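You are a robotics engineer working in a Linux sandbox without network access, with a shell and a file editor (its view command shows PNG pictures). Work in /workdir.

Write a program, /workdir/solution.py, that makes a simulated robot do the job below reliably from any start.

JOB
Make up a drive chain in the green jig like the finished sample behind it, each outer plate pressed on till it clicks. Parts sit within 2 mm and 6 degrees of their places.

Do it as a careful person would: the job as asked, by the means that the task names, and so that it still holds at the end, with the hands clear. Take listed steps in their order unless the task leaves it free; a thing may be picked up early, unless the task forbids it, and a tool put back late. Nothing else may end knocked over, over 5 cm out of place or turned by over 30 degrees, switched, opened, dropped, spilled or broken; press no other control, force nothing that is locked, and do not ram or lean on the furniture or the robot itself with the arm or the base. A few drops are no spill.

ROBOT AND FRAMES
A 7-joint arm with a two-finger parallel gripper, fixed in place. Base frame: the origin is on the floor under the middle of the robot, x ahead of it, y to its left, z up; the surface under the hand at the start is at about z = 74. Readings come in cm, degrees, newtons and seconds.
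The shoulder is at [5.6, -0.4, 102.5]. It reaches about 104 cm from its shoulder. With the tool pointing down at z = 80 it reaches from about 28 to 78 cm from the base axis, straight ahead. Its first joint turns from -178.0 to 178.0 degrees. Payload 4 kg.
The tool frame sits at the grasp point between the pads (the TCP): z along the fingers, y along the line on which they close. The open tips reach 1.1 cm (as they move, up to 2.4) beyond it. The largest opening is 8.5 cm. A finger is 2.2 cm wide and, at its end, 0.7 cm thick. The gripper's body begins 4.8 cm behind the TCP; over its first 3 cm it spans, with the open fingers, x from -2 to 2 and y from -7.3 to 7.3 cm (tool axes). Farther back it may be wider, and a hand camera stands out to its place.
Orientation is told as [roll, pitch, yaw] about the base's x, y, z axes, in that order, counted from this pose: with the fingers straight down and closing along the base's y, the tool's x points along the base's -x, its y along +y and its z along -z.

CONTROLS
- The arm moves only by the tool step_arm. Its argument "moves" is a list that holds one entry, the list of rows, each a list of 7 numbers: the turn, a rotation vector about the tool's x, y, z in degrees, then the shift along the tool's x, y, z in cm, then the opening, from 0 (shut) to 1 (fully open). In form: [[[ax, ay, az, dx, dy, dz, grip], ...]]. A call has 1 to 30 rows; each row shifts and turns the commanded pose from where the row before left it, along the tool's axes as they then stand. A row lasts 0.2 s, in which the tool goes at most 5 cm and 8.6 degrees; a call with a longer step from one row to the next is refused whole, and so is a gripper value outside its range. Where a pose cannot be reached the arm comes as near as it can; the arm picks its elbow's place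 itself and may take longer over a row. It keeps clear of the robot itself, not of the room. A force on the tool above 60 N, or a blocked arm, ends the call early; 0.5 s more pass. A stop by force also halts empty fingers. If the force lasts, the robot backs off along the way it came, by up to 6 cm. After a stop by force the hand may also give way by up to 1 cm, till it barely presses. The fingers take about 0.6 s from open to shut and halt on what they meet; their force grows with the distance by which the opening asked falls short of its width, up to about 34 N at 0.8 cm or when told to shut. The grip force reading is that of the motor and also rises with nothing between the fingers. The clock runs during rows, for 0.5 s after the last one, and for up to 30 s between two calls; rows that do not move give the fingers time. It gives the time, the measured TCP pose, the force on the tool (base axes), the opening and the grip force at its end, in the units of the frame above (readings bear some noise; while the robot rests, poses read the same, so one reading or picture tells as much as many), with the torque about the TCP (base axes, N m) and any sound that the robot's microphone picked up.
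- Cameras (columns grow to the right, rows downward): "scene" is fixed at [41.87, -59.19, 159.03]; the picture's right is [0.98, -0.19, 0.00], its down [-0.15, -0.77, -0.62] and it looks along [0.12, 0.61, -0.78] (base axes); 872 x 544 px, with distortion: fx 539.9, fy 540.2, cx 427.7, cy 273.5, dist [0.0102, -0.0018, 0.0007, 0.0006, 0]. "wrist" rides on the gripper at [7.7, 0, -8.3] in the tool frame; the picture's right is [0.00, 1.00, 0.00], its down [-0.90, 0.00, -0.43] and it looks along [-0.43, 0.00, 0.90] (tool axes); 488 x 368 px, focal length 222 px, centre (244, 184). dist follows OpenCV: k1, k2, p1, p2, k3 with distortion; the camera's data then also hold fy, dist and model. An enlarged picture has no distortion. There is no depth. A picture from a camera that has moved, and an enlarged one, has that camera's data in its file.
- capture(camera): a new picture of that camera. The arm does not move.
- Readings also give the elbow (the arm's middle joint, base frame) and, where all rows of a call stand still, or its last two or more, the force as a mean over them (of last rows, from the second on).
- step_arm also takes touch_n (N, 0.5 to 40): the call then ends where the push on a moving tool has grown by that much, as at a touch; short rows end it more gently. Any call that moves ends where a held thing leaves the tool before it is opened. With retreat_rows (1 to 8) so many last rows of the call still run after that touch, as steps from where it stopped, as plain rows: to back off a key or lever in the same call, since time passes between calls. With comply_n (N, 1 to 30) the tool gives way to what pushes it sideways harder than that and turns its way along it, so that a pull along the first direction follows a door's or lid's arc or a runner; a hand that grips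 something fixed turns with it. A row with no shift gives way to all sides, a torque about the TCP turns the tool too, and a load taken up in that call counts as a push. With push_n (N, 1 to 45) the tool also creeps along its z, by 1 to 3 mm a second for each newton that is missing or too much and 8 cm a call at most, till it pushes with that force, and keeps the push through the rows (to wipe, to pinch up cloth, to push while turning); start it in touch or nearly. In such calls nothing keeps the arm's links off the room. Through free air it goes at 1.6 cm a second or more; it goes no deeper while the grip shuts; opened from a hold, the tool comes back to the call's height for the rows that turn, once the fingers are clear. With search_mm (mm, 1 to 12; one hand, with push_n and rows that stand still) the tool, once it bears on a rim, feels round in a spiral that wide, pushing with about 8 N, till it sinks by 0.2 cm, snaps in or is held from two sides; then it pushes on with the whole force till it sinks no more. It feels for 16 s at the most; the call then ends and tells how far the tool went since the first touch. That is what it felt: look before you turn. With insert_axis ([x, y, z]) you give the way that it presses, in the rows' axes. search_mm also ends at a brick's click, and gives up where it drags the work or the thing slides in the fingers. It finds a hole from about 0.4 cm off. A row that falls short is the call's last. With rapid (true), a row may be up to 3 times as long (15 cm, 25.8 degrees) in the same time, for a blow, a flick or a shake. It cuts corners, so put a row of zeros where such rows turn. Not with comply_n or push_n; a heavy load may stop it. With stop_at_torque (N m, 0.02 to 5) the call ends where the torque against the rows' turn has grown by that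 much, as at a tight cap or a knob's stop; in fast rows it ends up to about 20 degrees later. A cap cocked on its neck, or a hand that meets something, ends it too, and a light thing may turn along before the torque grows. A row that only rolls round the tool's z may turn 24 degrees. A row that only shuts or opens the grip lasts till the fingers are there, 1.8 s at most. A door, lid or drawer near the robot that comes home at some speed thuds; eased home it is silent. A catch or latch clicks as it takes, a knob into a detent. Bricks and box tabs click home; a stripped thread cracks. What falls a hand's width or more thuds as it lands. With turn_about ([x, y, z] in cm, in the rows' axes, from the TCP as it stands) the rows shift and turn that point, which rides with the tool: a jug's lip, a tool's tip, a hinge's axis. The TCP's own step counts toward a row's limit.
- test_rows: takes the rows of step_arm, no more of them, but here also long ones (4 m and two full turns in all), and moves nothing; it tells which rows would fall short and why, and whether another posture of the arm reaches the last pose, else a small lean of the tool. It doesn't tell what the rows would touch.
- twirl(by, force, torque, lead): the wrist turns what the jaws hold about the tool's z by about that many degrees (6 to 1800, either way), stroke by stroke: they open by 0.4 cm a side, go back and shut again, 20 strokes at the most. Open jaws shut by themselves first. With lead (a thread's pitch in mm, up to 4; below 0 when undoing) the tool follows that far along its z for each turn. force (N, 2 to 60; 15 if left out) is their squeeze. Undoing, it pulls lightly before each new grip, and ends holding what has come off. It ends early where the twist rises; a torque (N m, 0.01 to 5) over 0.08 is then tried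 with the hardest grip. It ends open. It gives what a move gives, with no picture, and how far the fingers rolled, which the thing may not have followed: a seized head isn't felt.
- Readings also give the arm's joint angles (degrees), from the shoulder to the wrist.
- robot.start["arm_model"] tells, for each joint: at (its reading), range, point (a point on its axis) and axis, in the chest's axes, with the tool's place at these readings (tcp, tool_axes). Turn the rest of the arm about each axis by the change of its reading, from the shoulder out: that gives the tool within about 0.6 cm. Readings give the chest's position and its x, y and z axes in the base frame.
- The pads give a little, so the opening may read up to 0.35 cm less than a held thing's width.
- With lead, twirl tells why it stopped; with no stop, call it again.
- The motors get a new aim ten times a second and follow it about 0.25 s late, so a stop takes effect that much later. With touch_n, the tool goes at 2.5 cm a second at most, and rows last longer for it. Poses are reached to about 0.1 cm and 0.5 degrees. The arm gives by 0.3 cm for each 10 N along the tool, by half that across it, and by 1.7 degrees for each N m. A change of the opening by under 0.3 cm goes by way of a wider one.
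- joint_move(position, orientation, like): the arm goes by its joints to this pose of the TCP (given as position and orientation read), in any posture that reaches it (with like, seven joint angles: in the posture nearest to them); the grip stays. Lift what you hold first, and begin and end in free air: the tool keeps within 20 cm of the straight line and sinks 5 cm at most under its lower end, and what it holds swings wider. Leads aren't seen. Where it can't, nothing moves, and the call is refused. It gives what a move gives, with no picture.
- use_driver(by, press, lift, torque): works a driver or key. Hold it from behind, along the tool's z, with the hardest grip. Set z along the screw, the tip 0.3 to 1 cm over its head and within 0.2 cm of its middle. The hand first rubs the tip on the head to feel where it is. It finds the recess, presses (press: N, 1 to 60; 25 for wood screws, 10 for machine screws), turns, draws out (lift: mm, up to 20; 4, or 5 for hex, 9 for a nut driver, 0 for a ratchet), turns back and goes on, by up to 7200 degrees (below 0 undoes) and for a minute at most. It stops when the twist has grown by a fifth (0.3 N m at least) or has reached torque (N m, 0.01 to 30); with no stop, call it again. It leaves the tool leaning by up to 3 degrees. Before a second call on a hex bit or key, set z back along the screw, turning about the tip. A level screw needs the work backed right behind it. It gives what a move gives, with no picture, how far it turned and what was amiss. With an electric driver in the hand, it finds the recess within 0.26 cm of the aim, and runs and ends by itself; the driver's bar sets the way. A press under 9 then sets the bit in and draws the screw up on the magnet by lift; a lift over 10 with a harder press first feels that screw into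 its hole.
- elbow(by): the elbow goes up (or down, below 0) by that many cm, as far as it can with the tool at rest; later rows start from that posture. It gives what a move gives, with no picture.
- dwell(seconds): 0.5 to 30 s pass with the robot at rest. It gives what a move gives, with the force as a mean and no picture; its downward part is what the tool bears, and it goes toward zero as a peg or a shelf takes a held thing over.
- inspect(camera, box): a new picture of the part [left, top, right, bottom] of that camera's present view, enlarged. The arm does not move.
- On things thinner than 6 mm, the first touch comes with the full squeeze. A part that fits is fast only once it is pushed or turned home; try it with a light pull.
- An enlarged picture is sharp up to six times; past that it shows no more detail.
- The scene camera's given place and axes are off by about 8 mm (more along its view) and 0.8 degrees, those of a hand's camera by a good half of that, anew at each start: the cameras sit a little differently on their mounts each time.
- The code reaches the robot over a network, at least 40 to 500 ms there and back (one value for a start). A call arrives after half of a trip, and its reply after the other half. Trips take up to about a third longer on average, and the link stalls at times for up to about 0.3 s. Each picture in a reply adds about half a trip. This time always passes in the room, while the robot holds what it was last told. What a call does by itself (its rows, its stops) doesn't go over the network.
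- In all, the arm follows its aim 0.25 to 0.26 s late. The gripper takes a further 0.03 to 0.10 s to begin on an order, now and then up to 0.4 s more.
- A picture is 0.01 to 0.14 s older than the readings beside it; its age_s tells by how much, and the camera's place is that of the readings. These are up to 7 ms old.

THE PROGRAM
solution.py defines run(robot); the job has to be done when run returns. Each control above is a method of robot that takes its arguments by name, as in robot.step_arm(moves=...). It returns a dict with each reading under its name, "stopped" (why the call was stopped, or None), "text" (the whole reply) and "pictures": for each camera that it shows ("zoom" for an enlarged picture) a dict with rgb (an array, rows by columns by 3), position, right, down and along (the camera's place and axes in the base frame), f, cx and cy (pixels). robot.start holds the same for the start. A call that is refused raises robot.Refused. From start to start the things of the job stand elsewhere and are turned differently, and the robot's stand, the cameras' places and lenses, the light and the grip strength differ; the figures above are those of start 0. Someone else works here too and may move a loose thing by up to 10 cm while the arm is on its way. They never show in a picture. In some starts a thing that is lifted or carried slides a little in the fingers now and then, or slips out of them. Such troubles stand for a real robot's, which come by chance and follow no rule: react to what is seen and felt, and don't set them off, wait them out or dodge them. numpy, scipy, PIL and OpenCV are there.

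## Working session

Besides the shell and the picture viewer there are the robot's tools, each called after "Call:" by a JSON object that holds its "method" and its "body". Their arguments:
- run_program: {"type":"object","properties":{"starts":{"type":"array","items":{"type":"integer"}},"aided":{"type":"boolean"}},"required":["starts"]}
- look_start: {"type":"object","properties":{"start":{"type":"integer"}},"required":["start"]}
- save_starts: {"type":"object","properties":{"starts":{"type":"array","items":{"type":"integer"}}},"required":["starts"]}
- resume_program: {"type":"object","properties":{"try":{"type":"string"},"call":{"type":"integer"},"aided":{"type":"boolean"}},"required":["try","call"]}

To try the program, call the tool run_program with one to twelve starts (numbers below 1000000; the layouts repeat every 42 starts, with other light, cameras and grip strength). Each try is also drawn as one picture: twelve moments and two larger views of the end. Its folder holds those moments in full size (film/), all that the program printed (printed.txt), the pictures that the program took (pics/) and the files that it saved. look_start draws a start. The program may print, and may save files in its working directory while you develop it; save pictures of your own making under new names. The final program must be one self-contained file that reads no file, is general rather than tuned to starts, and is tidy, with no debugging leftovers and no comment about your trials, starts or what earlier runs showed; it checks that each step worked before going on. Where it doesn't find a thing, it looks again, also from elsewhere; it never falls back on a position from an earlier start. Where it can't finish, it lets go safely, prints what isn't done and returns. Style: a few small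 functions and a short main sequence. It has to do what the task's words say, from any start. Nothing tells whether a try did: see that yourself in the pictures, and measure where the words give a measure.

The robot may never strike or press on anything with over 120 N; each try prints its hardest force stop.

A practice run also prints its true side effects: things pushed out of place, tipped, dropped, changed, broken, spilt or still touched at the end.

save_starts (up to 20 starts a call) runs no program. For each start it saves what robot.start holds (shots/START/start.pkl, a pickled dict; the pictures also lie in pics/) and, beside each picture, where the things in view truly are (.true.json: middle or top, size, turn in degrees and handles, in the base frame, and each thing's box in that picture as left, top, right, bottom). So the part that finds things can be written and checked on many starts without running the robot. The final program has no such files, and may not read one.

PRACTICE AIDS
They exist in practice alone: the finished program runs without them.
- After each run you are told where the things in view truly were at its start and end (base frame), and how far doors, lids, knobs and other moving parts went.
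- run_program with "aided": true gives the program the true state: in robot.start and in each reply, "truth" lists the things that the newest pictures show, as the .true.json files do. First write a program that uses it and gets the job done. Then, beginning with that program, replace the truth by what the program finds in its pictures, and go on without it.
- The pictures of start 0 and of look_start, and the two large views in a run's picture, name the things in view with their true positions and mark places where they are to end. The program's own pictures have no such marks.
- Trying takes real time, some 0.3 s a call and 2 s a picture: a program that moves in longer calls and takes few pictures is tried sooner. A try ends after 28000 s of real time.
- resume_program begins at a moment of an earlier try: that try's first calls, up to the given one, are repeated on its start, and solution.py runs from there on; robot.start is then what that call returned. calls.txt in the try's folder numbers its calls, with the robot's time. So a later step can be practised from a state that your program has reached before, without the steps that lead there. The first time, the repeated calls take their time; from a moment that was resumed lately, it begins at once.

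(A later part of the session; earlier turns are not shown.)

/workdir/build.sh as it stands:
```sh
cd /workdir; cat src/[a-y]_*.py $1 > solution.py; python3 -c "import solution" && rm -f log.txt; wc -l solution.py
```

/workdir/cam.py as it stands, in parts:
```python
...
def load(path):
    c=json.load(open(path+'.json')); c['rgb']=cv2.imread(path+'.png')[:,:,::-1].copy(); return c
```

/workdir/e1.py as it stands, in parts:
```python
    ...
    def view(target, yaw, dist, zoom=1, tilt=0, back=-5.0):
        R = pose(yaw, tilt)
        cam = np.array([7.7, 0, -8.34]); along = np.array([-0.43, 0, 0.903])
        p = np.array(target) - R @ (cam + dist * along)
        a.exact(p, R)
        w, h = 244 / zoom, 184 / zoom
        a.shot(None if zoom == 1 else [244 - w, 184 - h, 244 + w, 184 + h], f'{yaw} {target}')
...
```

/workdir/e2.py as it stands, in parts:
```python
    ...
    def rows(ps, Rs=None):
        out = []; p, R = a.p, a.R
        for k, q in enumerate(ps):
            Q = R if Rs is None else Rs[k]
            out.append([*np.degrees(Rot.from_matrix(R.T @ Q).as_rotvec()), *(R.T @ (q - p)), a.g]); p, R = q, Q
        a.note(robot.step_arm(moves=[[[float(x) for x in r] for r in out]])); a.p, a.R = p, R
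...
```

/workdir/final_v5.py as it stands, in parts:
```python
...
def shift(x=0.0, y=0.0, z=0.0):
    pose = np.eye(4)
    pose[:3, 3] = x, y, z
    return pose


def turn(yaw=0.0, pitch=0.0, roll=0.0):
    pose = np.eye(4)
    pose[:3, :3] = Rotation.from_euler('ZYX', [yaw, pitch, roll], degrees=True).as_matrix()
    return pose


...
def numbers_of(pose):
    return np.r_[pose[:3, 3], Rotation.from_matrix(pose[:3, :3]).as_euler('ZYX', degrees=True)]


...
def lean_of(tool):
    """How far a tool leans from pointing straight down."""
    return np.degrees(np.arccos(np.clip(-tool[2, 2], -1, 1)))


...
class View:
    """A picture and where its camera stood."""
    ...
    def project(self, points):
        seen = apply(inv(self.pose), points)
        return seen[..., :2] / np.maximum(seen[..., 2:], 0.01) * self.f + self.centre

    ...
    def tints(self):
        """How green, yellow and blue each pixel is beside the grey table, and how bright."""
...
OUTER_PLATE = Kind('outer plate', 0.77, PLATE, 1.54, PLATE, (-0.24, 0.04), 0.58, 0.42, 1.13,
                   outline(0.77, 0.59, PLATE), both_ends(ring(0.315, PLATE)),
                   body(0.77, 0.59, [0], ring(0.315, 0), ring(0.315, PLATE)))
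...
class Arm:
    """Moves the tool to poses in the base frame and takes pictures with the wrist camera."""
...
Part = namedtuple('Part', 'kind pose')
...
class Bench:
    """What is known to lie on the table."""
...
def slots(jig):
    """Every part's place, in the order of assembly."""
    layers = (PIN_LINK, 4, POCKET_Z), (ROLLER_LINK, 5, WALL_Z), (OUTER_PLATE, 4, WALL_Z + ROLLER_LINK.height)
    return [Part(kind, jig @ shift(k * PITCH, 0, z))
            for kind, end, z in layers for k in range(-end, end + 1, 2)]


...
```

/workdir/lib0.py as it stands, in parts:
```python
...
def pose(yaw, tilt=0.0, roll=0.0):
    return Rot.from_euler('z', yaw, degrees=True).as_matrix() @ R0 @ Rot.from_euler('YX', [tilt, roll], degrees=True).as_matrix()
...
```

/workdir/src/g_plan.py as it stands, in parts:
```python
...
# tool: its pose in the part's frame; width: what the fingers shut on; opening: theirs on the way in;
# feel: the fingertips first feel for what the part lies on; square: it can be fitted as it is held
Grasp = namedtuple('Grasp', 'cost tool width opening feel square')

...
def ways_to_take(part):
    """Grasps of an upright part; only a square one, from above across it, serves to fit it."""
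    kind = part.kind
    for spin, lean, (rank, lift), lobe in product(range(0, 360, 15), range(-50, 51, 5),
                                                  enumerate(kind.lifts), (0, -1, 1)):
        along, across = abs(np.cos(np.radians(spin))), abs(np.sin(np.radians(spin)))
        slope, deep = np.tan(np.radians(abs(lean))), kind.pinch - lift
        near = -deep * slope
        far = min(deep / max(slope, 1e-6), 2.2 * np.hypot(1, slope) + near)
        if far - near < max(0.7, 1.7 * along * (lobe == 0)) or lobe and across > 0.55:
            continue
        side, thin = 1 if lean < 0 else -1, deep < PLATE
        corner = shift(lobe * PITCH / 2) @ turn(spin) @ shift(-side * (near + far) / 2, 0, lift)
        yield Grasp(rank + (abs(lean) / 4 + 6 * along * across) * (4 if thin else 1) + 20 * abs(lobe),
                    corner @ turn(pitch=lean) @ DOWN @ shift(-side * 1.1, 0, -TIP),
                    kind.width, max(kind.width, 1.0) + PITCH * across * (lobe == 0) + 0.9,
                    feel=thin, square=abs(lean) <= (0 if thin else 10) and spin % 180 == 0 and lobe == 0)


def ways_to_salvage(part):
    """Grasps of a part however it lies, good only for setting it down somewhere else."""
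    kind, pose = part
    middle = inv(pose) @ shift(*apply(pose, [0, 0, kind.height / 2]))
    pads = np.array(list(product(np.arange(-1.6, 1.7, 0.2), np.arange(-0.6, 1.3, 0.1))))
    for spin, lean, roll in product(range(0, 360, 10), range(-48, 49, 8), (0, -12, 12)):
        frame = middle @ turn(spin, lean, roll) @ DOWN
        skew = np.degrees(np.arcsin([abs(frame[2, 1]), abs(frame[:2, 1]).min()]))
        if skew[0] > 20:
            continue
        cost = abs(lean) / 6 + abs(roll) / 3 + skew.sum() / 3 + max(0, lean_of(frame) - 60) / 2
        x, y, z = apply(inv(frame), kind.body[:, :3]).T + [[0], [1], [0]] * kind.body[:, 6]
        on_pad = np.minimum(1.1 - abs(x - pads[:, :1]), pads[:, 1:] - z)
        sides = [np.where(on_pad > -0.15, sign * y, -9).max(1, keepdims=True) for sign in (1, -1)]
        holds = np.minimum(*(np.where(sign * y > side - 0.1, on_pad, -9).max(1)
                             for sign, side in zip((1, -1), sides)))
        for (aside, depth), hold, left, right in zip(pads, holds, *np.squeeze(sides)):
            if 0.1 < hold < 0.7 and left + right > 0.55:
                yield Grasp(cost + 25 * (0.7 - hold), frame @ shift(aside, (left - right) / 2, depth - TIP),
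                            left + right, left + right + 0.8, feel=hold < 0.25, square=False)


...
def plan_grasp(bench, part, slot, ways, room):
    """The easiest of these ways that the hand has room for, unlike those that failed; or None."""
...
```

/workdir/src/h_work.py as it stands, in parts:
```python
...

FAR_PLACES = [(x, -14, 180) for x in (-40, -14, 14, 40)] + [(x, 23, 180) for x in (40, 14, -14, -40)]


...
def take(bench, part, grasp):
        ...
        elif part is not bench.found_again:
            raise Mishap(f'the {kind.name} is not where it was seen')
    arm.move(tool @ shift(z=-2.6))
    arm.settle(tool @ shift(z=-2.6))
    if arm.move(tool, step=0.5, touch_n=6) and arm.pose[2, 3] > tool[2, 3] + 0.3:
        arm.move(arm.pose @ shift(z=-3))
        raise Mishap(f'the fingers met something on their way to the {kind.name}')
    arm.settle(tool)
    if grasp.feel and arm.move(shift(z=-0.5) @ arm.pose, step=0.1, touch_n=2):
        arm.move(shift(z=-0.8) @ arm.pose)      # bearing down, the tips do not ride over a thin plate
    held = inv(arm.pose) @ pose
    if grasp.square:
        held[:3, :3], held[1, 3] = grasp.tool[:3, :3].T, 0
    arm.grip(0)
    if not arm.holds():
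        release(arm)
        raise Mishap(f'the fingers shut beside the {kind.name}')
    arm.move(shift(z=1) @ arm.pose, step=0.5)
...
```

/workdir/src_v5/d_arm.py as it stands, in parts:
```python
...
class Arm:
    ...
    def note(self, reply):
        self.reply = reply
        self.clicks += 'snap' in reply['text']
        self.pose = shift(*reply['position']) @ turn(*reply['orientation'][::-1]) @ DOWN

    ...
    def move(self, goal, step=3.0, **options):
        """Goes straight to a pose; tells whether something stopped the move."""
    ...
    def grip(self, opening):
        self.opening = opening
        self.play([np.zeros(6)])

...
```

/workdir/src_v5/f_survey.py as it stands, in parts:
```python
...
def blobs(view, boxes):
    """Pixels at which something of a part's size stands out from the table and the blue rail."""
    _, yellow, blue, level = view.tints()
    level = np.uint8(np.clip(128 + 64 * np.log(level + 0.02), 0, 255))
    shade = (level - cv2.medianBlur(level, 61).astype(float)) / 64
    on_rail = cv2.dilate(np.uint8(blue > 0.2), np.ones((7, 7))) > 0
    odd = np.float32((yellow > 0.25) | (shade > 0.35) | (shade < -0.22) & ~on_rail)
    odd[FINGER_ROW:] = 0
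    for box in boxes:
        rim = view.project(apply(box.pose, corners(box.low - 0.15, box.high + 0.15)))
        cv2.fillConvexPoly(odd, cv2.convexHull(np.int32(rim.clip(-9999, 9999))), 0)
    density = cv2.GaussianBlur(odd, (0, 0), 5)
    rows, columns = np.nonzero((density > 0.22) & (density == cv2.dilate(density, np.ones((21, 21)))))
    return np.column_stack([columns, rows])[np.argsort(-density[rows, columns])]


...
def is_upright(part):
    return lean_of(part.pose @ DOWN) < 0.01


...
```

```bash
cd /workdir; cat > t_blob.py <<'E'
import glob,json,re,sys,numpy as np,cv2
import final_v5 as S
def truth(start):
    for s in (start%42,):
        try: return [t for t in json.load(open(f'shots/{s}/pics/000_scene.true.json'))['things']]
        except FileNotFoundError: return None
def views(run):
    for f in sorted(glob.glob(run+'/pics/*_wrist.png'))[2:6]:
        j=json.load(open(f.replace('.png','.json'))); j['rgb']=cv2.imread(f)[...,::-1]
        yield f,S.View(j,np.eye(4))
def measures(view):
    _, yellow, blue, level = view.tints()
    lv = np.uint8(np.clip(128 + 64 * np.log(level + 0.02), 0, 255))
    shade = (lv - cv2.medianBlur(lv, 61).astype(float)) / 64
    return yellow,blue,shade
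def old(view):
    yellow,blue,shade=measures(view)
    on_rail = cv2.dilate(np.uint8(blue > 0.2), np.ones((7, 7))) > 0
    return np.float32((yellow > 0.25) | (shade > 0.35) | (shade < -0.22) & ~on_rail)
def new(view,k=0.35,t=0.12):
    yellow,blue,shade=measures(view)
    on_rail = cv2.dilate(np.uint8(blue > 0.2), np.ones((7, 7))) > 0
    glint=(view.rgb.max(2)>245)&(shade>t)
    return np.float32((yellow > 0.25) | (shade > k) | glint | (shade < -0.22) & ~on_rail)
def new2(view): return new(view,0.22,0.08)
if __name__=='__main__':
    fns=[old,new,new2]; rows=[]; extra=np.zeros(len(fns)); n=0
    for run in sorted(glob.glob('runs/02[34]*')):
        T=truth(int(run.split('start')[1]))
        if T is None: continue
        T=[t for t in T if t['name'] in('pin link','roller link','outer plate')]
        for f,v in views(run):
            D=[]
            for k,fn in enumerate(fns):
                o=fn(v); o[215:]=0; d=cv2.GaussianBlur(o,(0,0),5); D.append(d)
                extra[k]+=((d>0.22)&(d==cv2.dilate(d,np.ones((21,21))))).sum()
            n+=1
            for t in T:
                u=v.project(np.array(t['centre'])).round().astype(int)
                if 15<u[0]<473 and 15<u[1]<200:
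                    rows.append((f[5:],t['name'],u,[round(float(d[u[1]-10:u[1]+11,u[0]-10:u[0]+11].max()),2) for d in D]))
    print(len(rows),'peaks per view',extra/n)
    for r in sorted(rows,key=lambda r:r[3][0])[:22]: print(*r)
E
python3 t_blob.py
```

```text
385 peaks per view [17.95454545 17.96590909 19.10227273]
024_start1083/pics/084_wrist.png pin link [107 152] [0.1, 0.64, 0.64]
024_start1015/pics/080_wrist.png pin link [183 189] [0.26, 0.48, 0.48]
024_start1125/pics/048_wrist.png pin link [ 97 160] [0.36, 0.42, 0.5]
024_start1015/pics/080_wrist.png pin link [199 143] [0.39, 0.53, 0.54]
024_start1008/pics/051_wrist.png pin link [145 159] [0.4, 0.4, 0.49]
024_start1125/pics/048_wrist.png pin link [47 93] [0.41, 0.49, 0.55]
023_start1035/pics/082_wrist.png pin link [204 137] [0.46, 0.49, 0.6]
024_start1008/pics/090_wrist.png pin link [157 147] [0.46, 0.46, 0.55]
024_start1125/pics/048_wrist.png pin link [146 197] [0.46, 0.47, 0.51]
024_start1015/pics/059_wrist.png outer plate [217 170] [0.48, 0.51, 0.54]
024_start1014/pics/084_wrist.png pin link [158 130] [0.49, 0.49, 0.61]
024_start1125/pics/086_wrist.png pin link [106 152] [0.49, 0.49, 0.62]
024_start1015/pics/047_wrist.png outer plate [190 187] [0.52, 0.52, 0.56]
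024_start1015/pics/073_wrist.png roller link [172 108] [0.52, 0.52, 0.52]
023_start1031/pics/077_wrist.png roller link [231  91] [0.53, 0.53, 0.53]
023_start1039/pics/049_wrist.png pin link [119 119] [0.53, 0.61, 0.62]
023_start1039/pics/066_wrist.png outer plate [215 179] [0.53, 0.53, 0.56]
024_start1014/pics/084_wrist.png pin link [254 198] [0.53, 0.53, 0.54]
023_start1039/pics/049_wrist.png outer plate [211 191] [0.54, 0.54, 0.56]
023_start1041/pics/086_wrist.png pin link [108 153] [0.54, 0.54, 0.64]
024_start1011/pics/061_wrist.png outer plate [182 160] [0.54, 0.54, 0.59]
024_start1012/pics/048_wrist.png pin link [299 198] [0.54, 0.54, 0.54]
```

```bash
cd /workdir; cat > solution.py <<'E'
def run(robot):
    def show(tag):
        r=robot.capture(camera='wrist')
        print(tag,r['position'],r['orientation'],r['force'],r['grip_width'],[(t['centre'],t['yaw'],t['tilt']) for t in r['truth'] if t['name']=='roller link' and t['centre'][0]>80])
    show('before')
    robot.step_arm(moves=[[[0,0,0,0,0,0,0]]])
    show('after')
E
sed -n 396,408p runs/023_start1041/calls.txt | tr '\n' ';'
```

```text
396 556.0 s step_arm;397 557.7 s step_arm;398 557.9 s inspect;399 559.4 s step_arm;400 560.3 s step_arm;401 561.2 s step_arm;402 563.1 s step_arm;403 564.0 s step_arm;404 564.9 s step_arm;405 566.0 s step_arm;406 567.0 s step_arm;407 568.4 s step_arm;408 569.5 s step_arm;
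```

Call:
{"method": "resume_program", "body": {"try": "023_start1041", "call": 404, "aided": true}}

```text
start 1041: the program crashed; ended at 565 s after 1 calls; force stops 0; side effects: none; picture: runs/025_start1041/film.png
truly, at the start (base frame, cm): pin link middle [36.7, 43.9, 75.1], turned 169.0 degrees; pin link middle [46.6, 28.7, 75.1], turned 107.0 degrees; pin link middle [56.8, 54.7, 75.1], turned 128.0 degrees; pin link middle [43.7, 58.5, 75.1], turned -123.0 degrees; pin link middle [40.6, 34.8, 75.1], turned -39.0 degrees; roller link middle [50.3, 5.8, 74.7], turned -83.0 degrees; roller link middle [85.1, 16.4, 74.7], turned 12.0 degrees; roller link middle [73.2, 24.3, 74.7], turned -68.0 degrees; roller link middle [49.9, -4.1, 74.7], turned 74.0 degrees; roller link middle [43.4, 19.3, 74.7], turned 146.0 degrees; roller link middle [67.7, 9.6, 74.7], turned 114.0 degrees; outer plate middle [58.5, 39.8, 75.3], turned -99.0 degrees; outer plate middle [57.5, 33.2, 75.3], turned -99.0 degrees; outer plate middle [56.5, 26.7, 75.3], turned -99.0 degrees; outer plate middle [55.5, 20.2, 75.3], turned -99.0 degrees; outer plate middle [54.4, 13.7, 75.3], turned -99.0 degrees
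truly, at the end (base frame, cm): pin link middle [64.0, 23.2, 77.5], turned -90.0 degrees; pin link middle [64.0, 34.7, 77.5], turned 89.0 degrees; pin link middle [64.0, 27.0, 77.5], turned 90.0 degrees; pin link middle [64.0, 19.4, 77.5], turned -90.0 degrees; pin link middle [64.0, 30.8, 77.5], turned 90.0 degrees; roller link middle [64.0, 25.1, 77.4], turned -90.0 degrees; roller link middle [85.1, 16.4, 74.7], turned 12.0 degrees; roller link middle [64.0, 36.6, 77.4], turned -90.0 degrees; roller link middle [64.0, 21.3, 77.4], turned 90.0 degrees; roller link middle [64.0, 28.9, 77.4], turned -91.0 degrees; roller link middle [64.0, 32.7, 77.4], turned -90.0 degrees; outer plate middle [58.5, 39.8, 75.3], turned -99.0 degrees; outer plate middle [57.5, 33.2, 75.3], turned -99.0 degrees; outer plate middle [56.5, 26.7, 75.3], turned -99.0 degrees; outer plate middle [55.5, 20.2, 75.3], turned -99.0 degrees; outer plate middle [54.4, 13.7, 75.3], turned -99.0 degrees
Traceback (most recent call last):
  File "solution.py", line 5, in run
    show('before')
    ~~~~^^^^^^^^^^
  File "solution.py", line 4, in show
    print(tag,r['position'],r['orientation'],r['force'],r['grip_width'],[(t['centre'],t['yaw'],t['tilt']) for t in r['truth'] if t['name']=='roller link' and t['centre'][0]>80])
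              ~^^^^^^^^^^^^
KeyError: 'position'
```

```bash
cd /workdir; cat > solution.py <<'E'
def run(robot):
    def show(tag, r):
        c=robot.capture(camera='wrist')
        print(tag,r['position'],r['orientation'],r['force'],r['grip_width'],[(t['centre'],t['yaw'],t['tilt']) for t in c['truth'] if t['name']=='roller link' and t['centre'][0]>80])
    show('before', robot.start)
    show('after', robot.step_arm(moves=[[[0,0,0,0,0,0,0]]]))
E
```

```text
(no output)
```

Call:
{"method": "resume_program", "body": {"try": "023_start1041", "call": 404, "aided": true}}

```text
start 1041: the program ran to its end; ended at 567 s after 3 calls; force stops 0; side effects: wj roller link is still touched; picture: runs/026_start1041/film.png
truly, at the start (base frame, cm): pin link middle [36.7, 43.9, 75.1], turned 169.0 degrees; pin link middle [46.6, 28.7, 75.1], turned 107.0 degrees; pin link middle [56.8, 54.7, 75.1], turned 128.0 degrees; pin link middle [43.7, 58.5, 75.1], turned -123.0 degrees; pin link middle [40.6, 34.8, 75.1], turned -39.0 degrees; roller link middle [50.3, 5.8, 74.7], turned -83.0 degrees; roller link middle [85.1, 16.4, 74.7], turned 12.0 degrees; roller link middle [73.2, 24.3, 74.7], turned -68.0 degrees; roller link middle [49.9, -4.1, 74.7], turned 74.0 degrees; roller link middle [43.4, 19.3, 74.7], turned 146.0 degrees; roller link middle [67.7, 9.6, 74.7], turned 114.0 degrees; outer plate middle [58.5, 39.8, 75.3], turned -99.0 degrees; outer plate middle [57.5, 33.2, 75.3], turned -99.0 degrees; outer plate middle [56.5, 26.7, 75.3], turned -99.0 degrees; outer plate middle [55.5, 20.2, 75.3], turned -99.0 degrees; outer plate middle [54.4, 13.7, 75.3], turned -99.0 degrees
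truly, at the end (base frame, cm): pin link middle [64.0, 23.2, 77.5], turned -90.0 degrees; pin link middle [64.0, 34.7, 77.5], turned 89.0 degrees; pin link middle [64.0, 27.0, 77.5], turned 90.0 degrees; pin link middle [64.0, 19.4, 77.5], turned -90.0 degrees; pin link middle [64.0, 30.8, 77.5], turned 90.0 degrees; roller link middle [64.0, 25.1, 77.4], turned -90.0 degrees; roller link middle [84.8, 17.5, 74.7], turned 13.0 degrees; roller link middle [64.0, 36.6, 77.4], turned -90.0 degrees; roller link middle [64.0, 21.3, 77.4], turned 90.0 degrees; roller link middle [64.0, 28.9, 77.4], turned -91.0 degrees; roller link middle [64.0, 32.7, 77.4], turned -90.0 degrees; outer plate middle [58.5, 39.8, 75.3], turned -99.0 degrees; outer plate middle [57.5, 33.2, 75.3], turned -99.0 degrees; outer plate middle [56.5, 26.7, 75.3], turned -99.0 degrees; outer plate middle [55.5, 20.2, 75.3], turned -99.0 degrees; outer plate middle [54.4, 13.7, 75.3], turned -99.0 degrees
before [86.02, 16.15, 77.54] [-11.8, 15.9, 179.6] [0.1, 0.5, 0.2] 2.55 [([85.1, 16.4, 74.7], 12.0, 0)]
after [86.15, 16.17, 77.89] [-11.9, 16.1, 179.5] [-0.2, -0.1, 3.9] 0.0 [([84.8, 17.5, 74.7], 13.0, 0)]
```

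```bash
cd /workdir; cp -r src src_v5b; python3 - <<'E'
import re
p='src/g_plan.py'; s=open(p).read()
s=s.replace("""                                                  enumerate(kind.lifts), (0, -1, 1)):""","""                                                  enumerate(kind.lifts), (0, -1, 1, -1.6, 1.6)):""")
s=s.replace("""        if far - near < max(0.7, 1.7 * along * (lobe == 0)) or lobe and across > 0.55:
""","""        needed = 2 * abs(abs(lobe) - 1) * along * 0.85
        if far - near < max(0.7, needed + 0.9 * (abs(lobe) > 1)) or lobe and across > 0.55:
""")
open(p,'w').write(s)
E
sh build.sh; cat > t_plan.py <<'E'
import numpy as np, types, pickle, importlib, time
import final_v5 as O, solution as N
jig=pickle.load(open('runs/024_start1041/looks.pkl','rb'))['jig']; print(N.numbers_of(jig).round(2))
def plan(S,x,y,yaw,ways,room):
    arm=S.Arm.__new__(S.Arm); arm.pose=S.shift(70,15,95)@S.turn(-90)@S.DOWN; arm.reply={'joint angles':[0,0,0,0,0,0,90]}
    b=S.Bench(arm,jig); part=S.Part(S.ROLLER_LINK,S.shift(x,y,74)@S.turn(yaw)); b.loose=[part]
    g=S.plan_grasp(b,part,S.slots(jig)[10],getattr(S,ways),room)
    return '-' if g is None else f'{g.cost:.0f}/{S.lean_of(part.pose@g.tool):.0f}'
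for x,y,yaw in [(85.1,16.4,12),(85.0,16.4,12),(85.0,16.5,10),(84.9,16.6,14),(84.8,17.5,13),(84.7,18.2,27),(85.2,22,0),(84.5,22,80),(86,25,45),(87,25,90)]:
    t=time.time()
    print(x,y,yaw,'old',plan(O,x,y,yaw,'ways_to_take',.12),plan(O,x,y,yaw,'ways_to_take',.03),'new',plan(N,x,y,yaw,'ways_to_take',.12),plan(N,x,y,yaw,'ways_to_take',.03),'salv',plan(N,x,y,yaw,'ways_to_salvage',.12),round(time.time()-t))
E
python3 t_plan.py
```

```text
975 solution.py
[ 63.97  27.04  74.   -89.95   0.     0.  ]
85.1 16.4 12 old - - new - - salv 23/20 9
85.0 16.4 12 old - - new - - salv 24/20 7
85.0 16.5 10 old - - new - - salv 24/20 7
84.9 16.6 14 old - - new - - salv 25/20 8
84.8 17.5 13 old - - new - - salv - 10
84.7 18.2 27 old - - new - - salv - 13
85.2 22 0 old - - new - - salv - 15
84.5 22 80 old - - new - - salv - 12
86 25 45 old - - new - - salv - 13
87 25 90 old 9/25 9/25 new 9/25 9/25 salv 25/27 7
```

```bash
cd /workdir; cp src_v5b/g_plan.py src/g_plan.py; rm -r src_v5b; cat src/[a-y]_*.py > solution.py; cat >> solution.py <<'E'


def run(robot):
    arm = Arm.__new__(Arm); arm.robot = robot; arm.clicks = 0; arm.opening = 2.6; arm.note(robot.start)
    def show(tag):
        r = arm.reply; c = robot.capture(camera='wrist')
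        print(tag,r['position'],r['force'],r['grip_width'],r['stopped'],[(t['centre'],t['yaw'],t['tilt']) for t in c['truth'] if t['name']=='roller link' and t['centre'][0]>80])
    arm.move(shift(z=-0.5) @ arm.pose, step=0.1, touch_n=2); show('felt')
    arm.grip(0); show('shut')
    arm.move(shift(z=1) @ arm.pose, step=0.5); show('up')
    arm.move(arm.pose @ shift(z=-2.5)); show('back')
E
grep -h -B9 'take cost 2[0-9].* w 1.8' runs/024_start1041/log.txt runs/024_start1125/log.txt | sed -E 's/ +/ /g' | cut -c1-170
```

```text
[ 397 546.9] . 2 [85.27, 15.54, 80.04] F [-0.7, -0.5, 0.1] w 2.64 j7 4/-18/-8 
[ 398 547.8] . 1 {'comply_n': 25} [85.27, 15.73, 79.9] F [0.0, 0.0, -1.0] w 2.64 j7 4/-18/-8 
[ 399 548.7] . 1 {'comply_n': 25} [85.4, 15.66, 79.95] F [-0.1, -0.8, -0.5] w 2.64 j7 4/-18/-8 
[ 400 549.6] . 1 {'comply_n': 25} [85.38, 15.66, 79.93] F [1.2, 0.5, 0.3] w 2.64 j7 4/-18/-8 
[ 401 551.5] . 6 {'touch_n': 6} [85.99, 16.19, 77.43] F [0.7, -0.4, -0.5] w 2.64 j7 5/-18/-7 
[ 402 552.3] . 1 {'comply_n': 25} [86.02, 16.21, 77.38] F [-0.1, -0.2, -0.3] w 2.64 j7 5/-18/-7 
[ 403 553.4] . 1 [86.03, 16.22, 77.51] F [0.5, -0.2, 2.3] w 1.89 j7 5/-18/-7 mean force: [-0.19, -0.14, 0.9]
[ 404 554.7] . 3 [86.07, 16.22, 78.45] F [0.5, -0.6, -0.1] w 1.89 j7 6/-18/-7 
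[ 405 555.6] . 1 [85.14, 15.66, 80.52] F [0.8, -0.7, -2.3] w 1.89 j7 4/-18/-8 
[ 405 555.6] < take cost 24.6 w 1.8 feel False lean 20/20 held [ -1.74 0.41 3. -9.47 -17.84 171.34]
--
[ 375 543.0] . 1 [83.65, 14.53, 84.6] F [-1.6, 0.1, 1.1] w 8.49 j7 12/25/6 
[ 376 544.5] . 1 [83.68, 14.53, 84.67] F [0.3, 0.5, -0.2] w 2.65 j7 12/25/6 mean force: [0.25, -0.08, -0.07]
[ 377 544.5] match take roller link 0.80 off [ 0.04 0.03 0. -0.69 0. 0. ] at [85.18 16.42 74. 11.16] TRUE d[-0.08 -0.02 -0.02] yaw 12.0 tilt 0 z [74.0, 75.4]
[ 378 546.5] . 2 [85.0, 15.61, 79.84] F [0.1, -0.6, 0.1] w 2.69 j7 12/25/4 
[ 379 547.5] . 1 {'comply_n': 25} [85.17, 15.62, 79.94] F [0.4, -0.1, 1.0] w 2.69 j7 12/25/3 
[ 380 549.4] . 6 {'touch_n': 6} [85.88, 16.19, 77.33] F [-0.6, 0.2, 0.8] w 2.69 j7 12/24/2 
[ 381 550.5] . 1 [85.87, 16.19, 77.44] F [0.6, -0.1, 2.4] w 1.84 j7 12/24/2 mean force: [-0.07, -0.08, 1.41]
[ 382 552.0] . 3 [85.78, 16.27, 78.36] F [0.8, 0.1, 0.1] w 1.84 j7 12/24/2 
[ 383 552.9] . 1 [85.09, 15.62, 80.43] F [0.7, 0.2, -1.6] w 1.84 j7 12/24/3 
[ 383 552.9] < take cost 22.9 w 1.8 feel False lean 20/20 held [ -1.59 0.43 2.98 -8.63 -17.91 170.64]
```

Call:
{"method": "resume_program", "body": {"try": "023_start1041", "call": 404, "aided": true}}

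```text
start 1041: the program ran to its end; ended at 571 s after 8 calls; force stops 0; side effects: wj roller link is still touched; picture: runs/027_start1041/film.png
truly, at the start (base frame, cm): pin link middle [36.7, 43.9, 75.1], turned 169.0 degrees; pin link middle [46.6, 28.7, 75.1], turned 107.0 degrees; pin link middle [56.8, 54.7, 75.1], turned 128.0 degrees; pin link middle [43.7, 58.5, 75.1], turned -123.0 degrees; pin link middle [40.6, 34.8, 75.1], turned -39.0 degrees; roller link middle [50.3, 5.8, 74.7], turned -83.0 degrees; roller link middle [85.1, 16.4, 74.7], turned 12.0 degrees; roller link middle [73.2, 24.3, 74.7], turned -68.0 degrees; roller link middle [49.9, -4.1, 74.7], turned 74.0 degrees; roller link middle [43.4, 19.3, 74.7], turned 146.0 degrees; roller link middle [67.7, 9.6, 74.7], turned 114.0 degrees; outer plate middle [58.5, 39.8, 75.3], turned -99.0 degrees; outer plate middle [57.5, 33.2, 75.3], turned -99.0 degrees; outer plate middle [56.5, 26.7, 75.3], turned -99.0 degrees; outer plate middle [55.5, 20.2, 75.3], turned -99.0 degrees; outer plate middle [54.4, 13.7, 75.3], turned -99.0 degrees
truly, at the end (base frame, cm): pin link middle [64.0, 23.2, 77.5], turned -90.0 degrees; pin link middle [64.0, 34.7, 77.5], turned 89.0 degrees; pin link middle [64.0, 27.0, 77.5], turned 90.0 degrees; pin link middle [64.0, 19.4, 77.5], turned -90.0 degrees; pin link middle [64.0, 30.8, 77.5], turned 90.0 degrees; roller link middle [64.0, 25.1, 77.4], turned -90.0 degrees; roller link middle [84.4, 15.9, 78.2], turned 8.0 degrees; roller link middle [64.0, 36.6, 77.4], turned -90.0 degrees; roller link middle [64.0, 21.3, 77.4], turned 90.0 degrees; roller link middle [64.0, 28.9, 77.4], turned -91.0 degrees; roller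 link middle [64.0, 32.7, 77.4], turned -90.0 degrees; outer plate middle [58.5, 39.8, 75.3], turned -99.0 degrees; outer plate middle [57.5, 33.2, 75.3], turned -99.0 degrees; outer plate middle [56.5, 26.7, 75.3], turned -99.0 degrees; outer plate middle [55.5, 20.2, 75.3], turned -99.0 degrees; outer plate middle [54.4, 13.7, 75.3], turned -99.0 degrees
felt [86.02, 16.18, 76.97] [0.0, -0.8, 0.2] 2.55 None [([85.1, 16.4, 74.7], 12.0, 0)]
shut [86.09, 16.15, 77.04] [-0.2, -0.5, 1.9] 1.84 None [([85.1, 16.5, 74.9], 8.0, 12)]
up [86.08, 16.19, 78.02] [0.3, -0.4, 0.3] 1.84 None [([85.1, 16.5, 75.9], 8.0, 12)]
back [85.26, 15.56, 80.09] [-0.7, -0.4, -1.9] 1.84 None [([84.4, 15.9, 78.2], 8.0, 12)]
```

```bash
cd /workdir; python3 - <<'E'
def sub(p,a,b):
    s=open(p).read(); assert s.count(a)==1,(p,a); open(p,'w').write(s.replace(a,b))
sub('src/f_survey.py',"""    odd = np.float32((yellow > 0.25) | (shade > 0.35) | (shade < -0.22) & ~on_rail)
""","""    glint = (view.rgb.max(2) > 245) & (shade > 0.08)
    odd = np.float32((yellow > 0.25) | glint | (shade > 0.22) | (shade < -0.22) & ~on_rail)
""")
sub('src/g_plan.py',"""# feel: the fingertips first feel for what the part lies on; square: it can be fitted as it is held
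""","""# feel: the fingertips first feel their way further down; square: it can be fitted as it is held
""")
sub('src/g_plan.py',"""    pads = np.array(list(product(np.arange(-1.6, 1.7, 0.2), np.arange(-0.6, 1.3, 0.1))))
""","""    pads = np.array(list(product(np.arange(-1.6, 1.7, 0.2), np.arange(-0.6, 1.3, 0.1))))
    shallow = 0.45 if is_upright(part) else 0.25
""")
sub('src/g_plan.py',"feel=hold < 0.25, square=False)","feel=hold < shallow, square=False)")
sub('src/h_work.py',"step=0.1, touch_n=2):\n        arm.move(shift(z=-0.8)","step=0.1, touch_n=2) and kind is OUTER_PLATE:\n        arm.move(shift(z=-0.8)")
sub('src/h_work.py',"""FAR_PLACES = [(x, -14, 180) for x in (-40, -14, 14, 40)] + [(x, 23, 180) for x in (40, 14, -14, -40)]
""","""FAR_PLACES = [(x * way, y, spin) for spin in (180, 0) for y, way in ((-14, 1), (23, -1))
              for x in (-40, -14, 14, 40)]
""")
E
sh build.sh; diff final_v5.py solution.py; awk 'length>110' solution.py; md5sum solution.py; cp -r src src_v6; cp solution.py final_v6.py
```

```text
977 solution.py
524c524,525
<     odd = np.float32((yellow > 0.25) | (shade > 0.35) | (shade < -0.22) & ~on_rail)
---
>     glint = (view.rgb.max(2) > 245) & (shade > 0.08)
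>     odd = np.float32((yellow > 0.25) | glint | (shade > 0.22) | (shade < -0.22) & ~on_rail)
646c647
< # feel: the fingertips first feel for what the part lies on; square: it can be fitted as it is held
---
> # feel: the fingertips first feel their way further down; square: it can be fitted as it is held
701a703
>     shallow = 0.45 if is_upright(part) else 0.25
716c718
<                             left + right, left + right + 0.8, feel=hold < 0.25, square=False)
---
>                             left + right, left + right + 0.8, feel=hold < shallow, square=False)
779c781,782
< FAR_PLACES = [(x, -14, 180) for x in (-40, -14, 14, 40)] + [(x, 23, 180) for x in (40, 14, -14, -40)]
---
> FAR_PLACES = [(x * way, y, spin) for spin in (180, 0) for y, way in ((-14, 1), (23, -1))
>               for x in (-40, -14, 14, 40)]
826c829
<     if grasp.feel and arm.move(shift(z=-0.5) @ arm.pose, step=0.1, touch_n=2):
---
>     if grasp.feel and arm.move(shift(z=-0.5) @ arm.pose, step=0.1, touch_n=2) and kind is OUTER_PLATE:
73b3ecd0cb13560c373727d174d1af8c  solution.py
```

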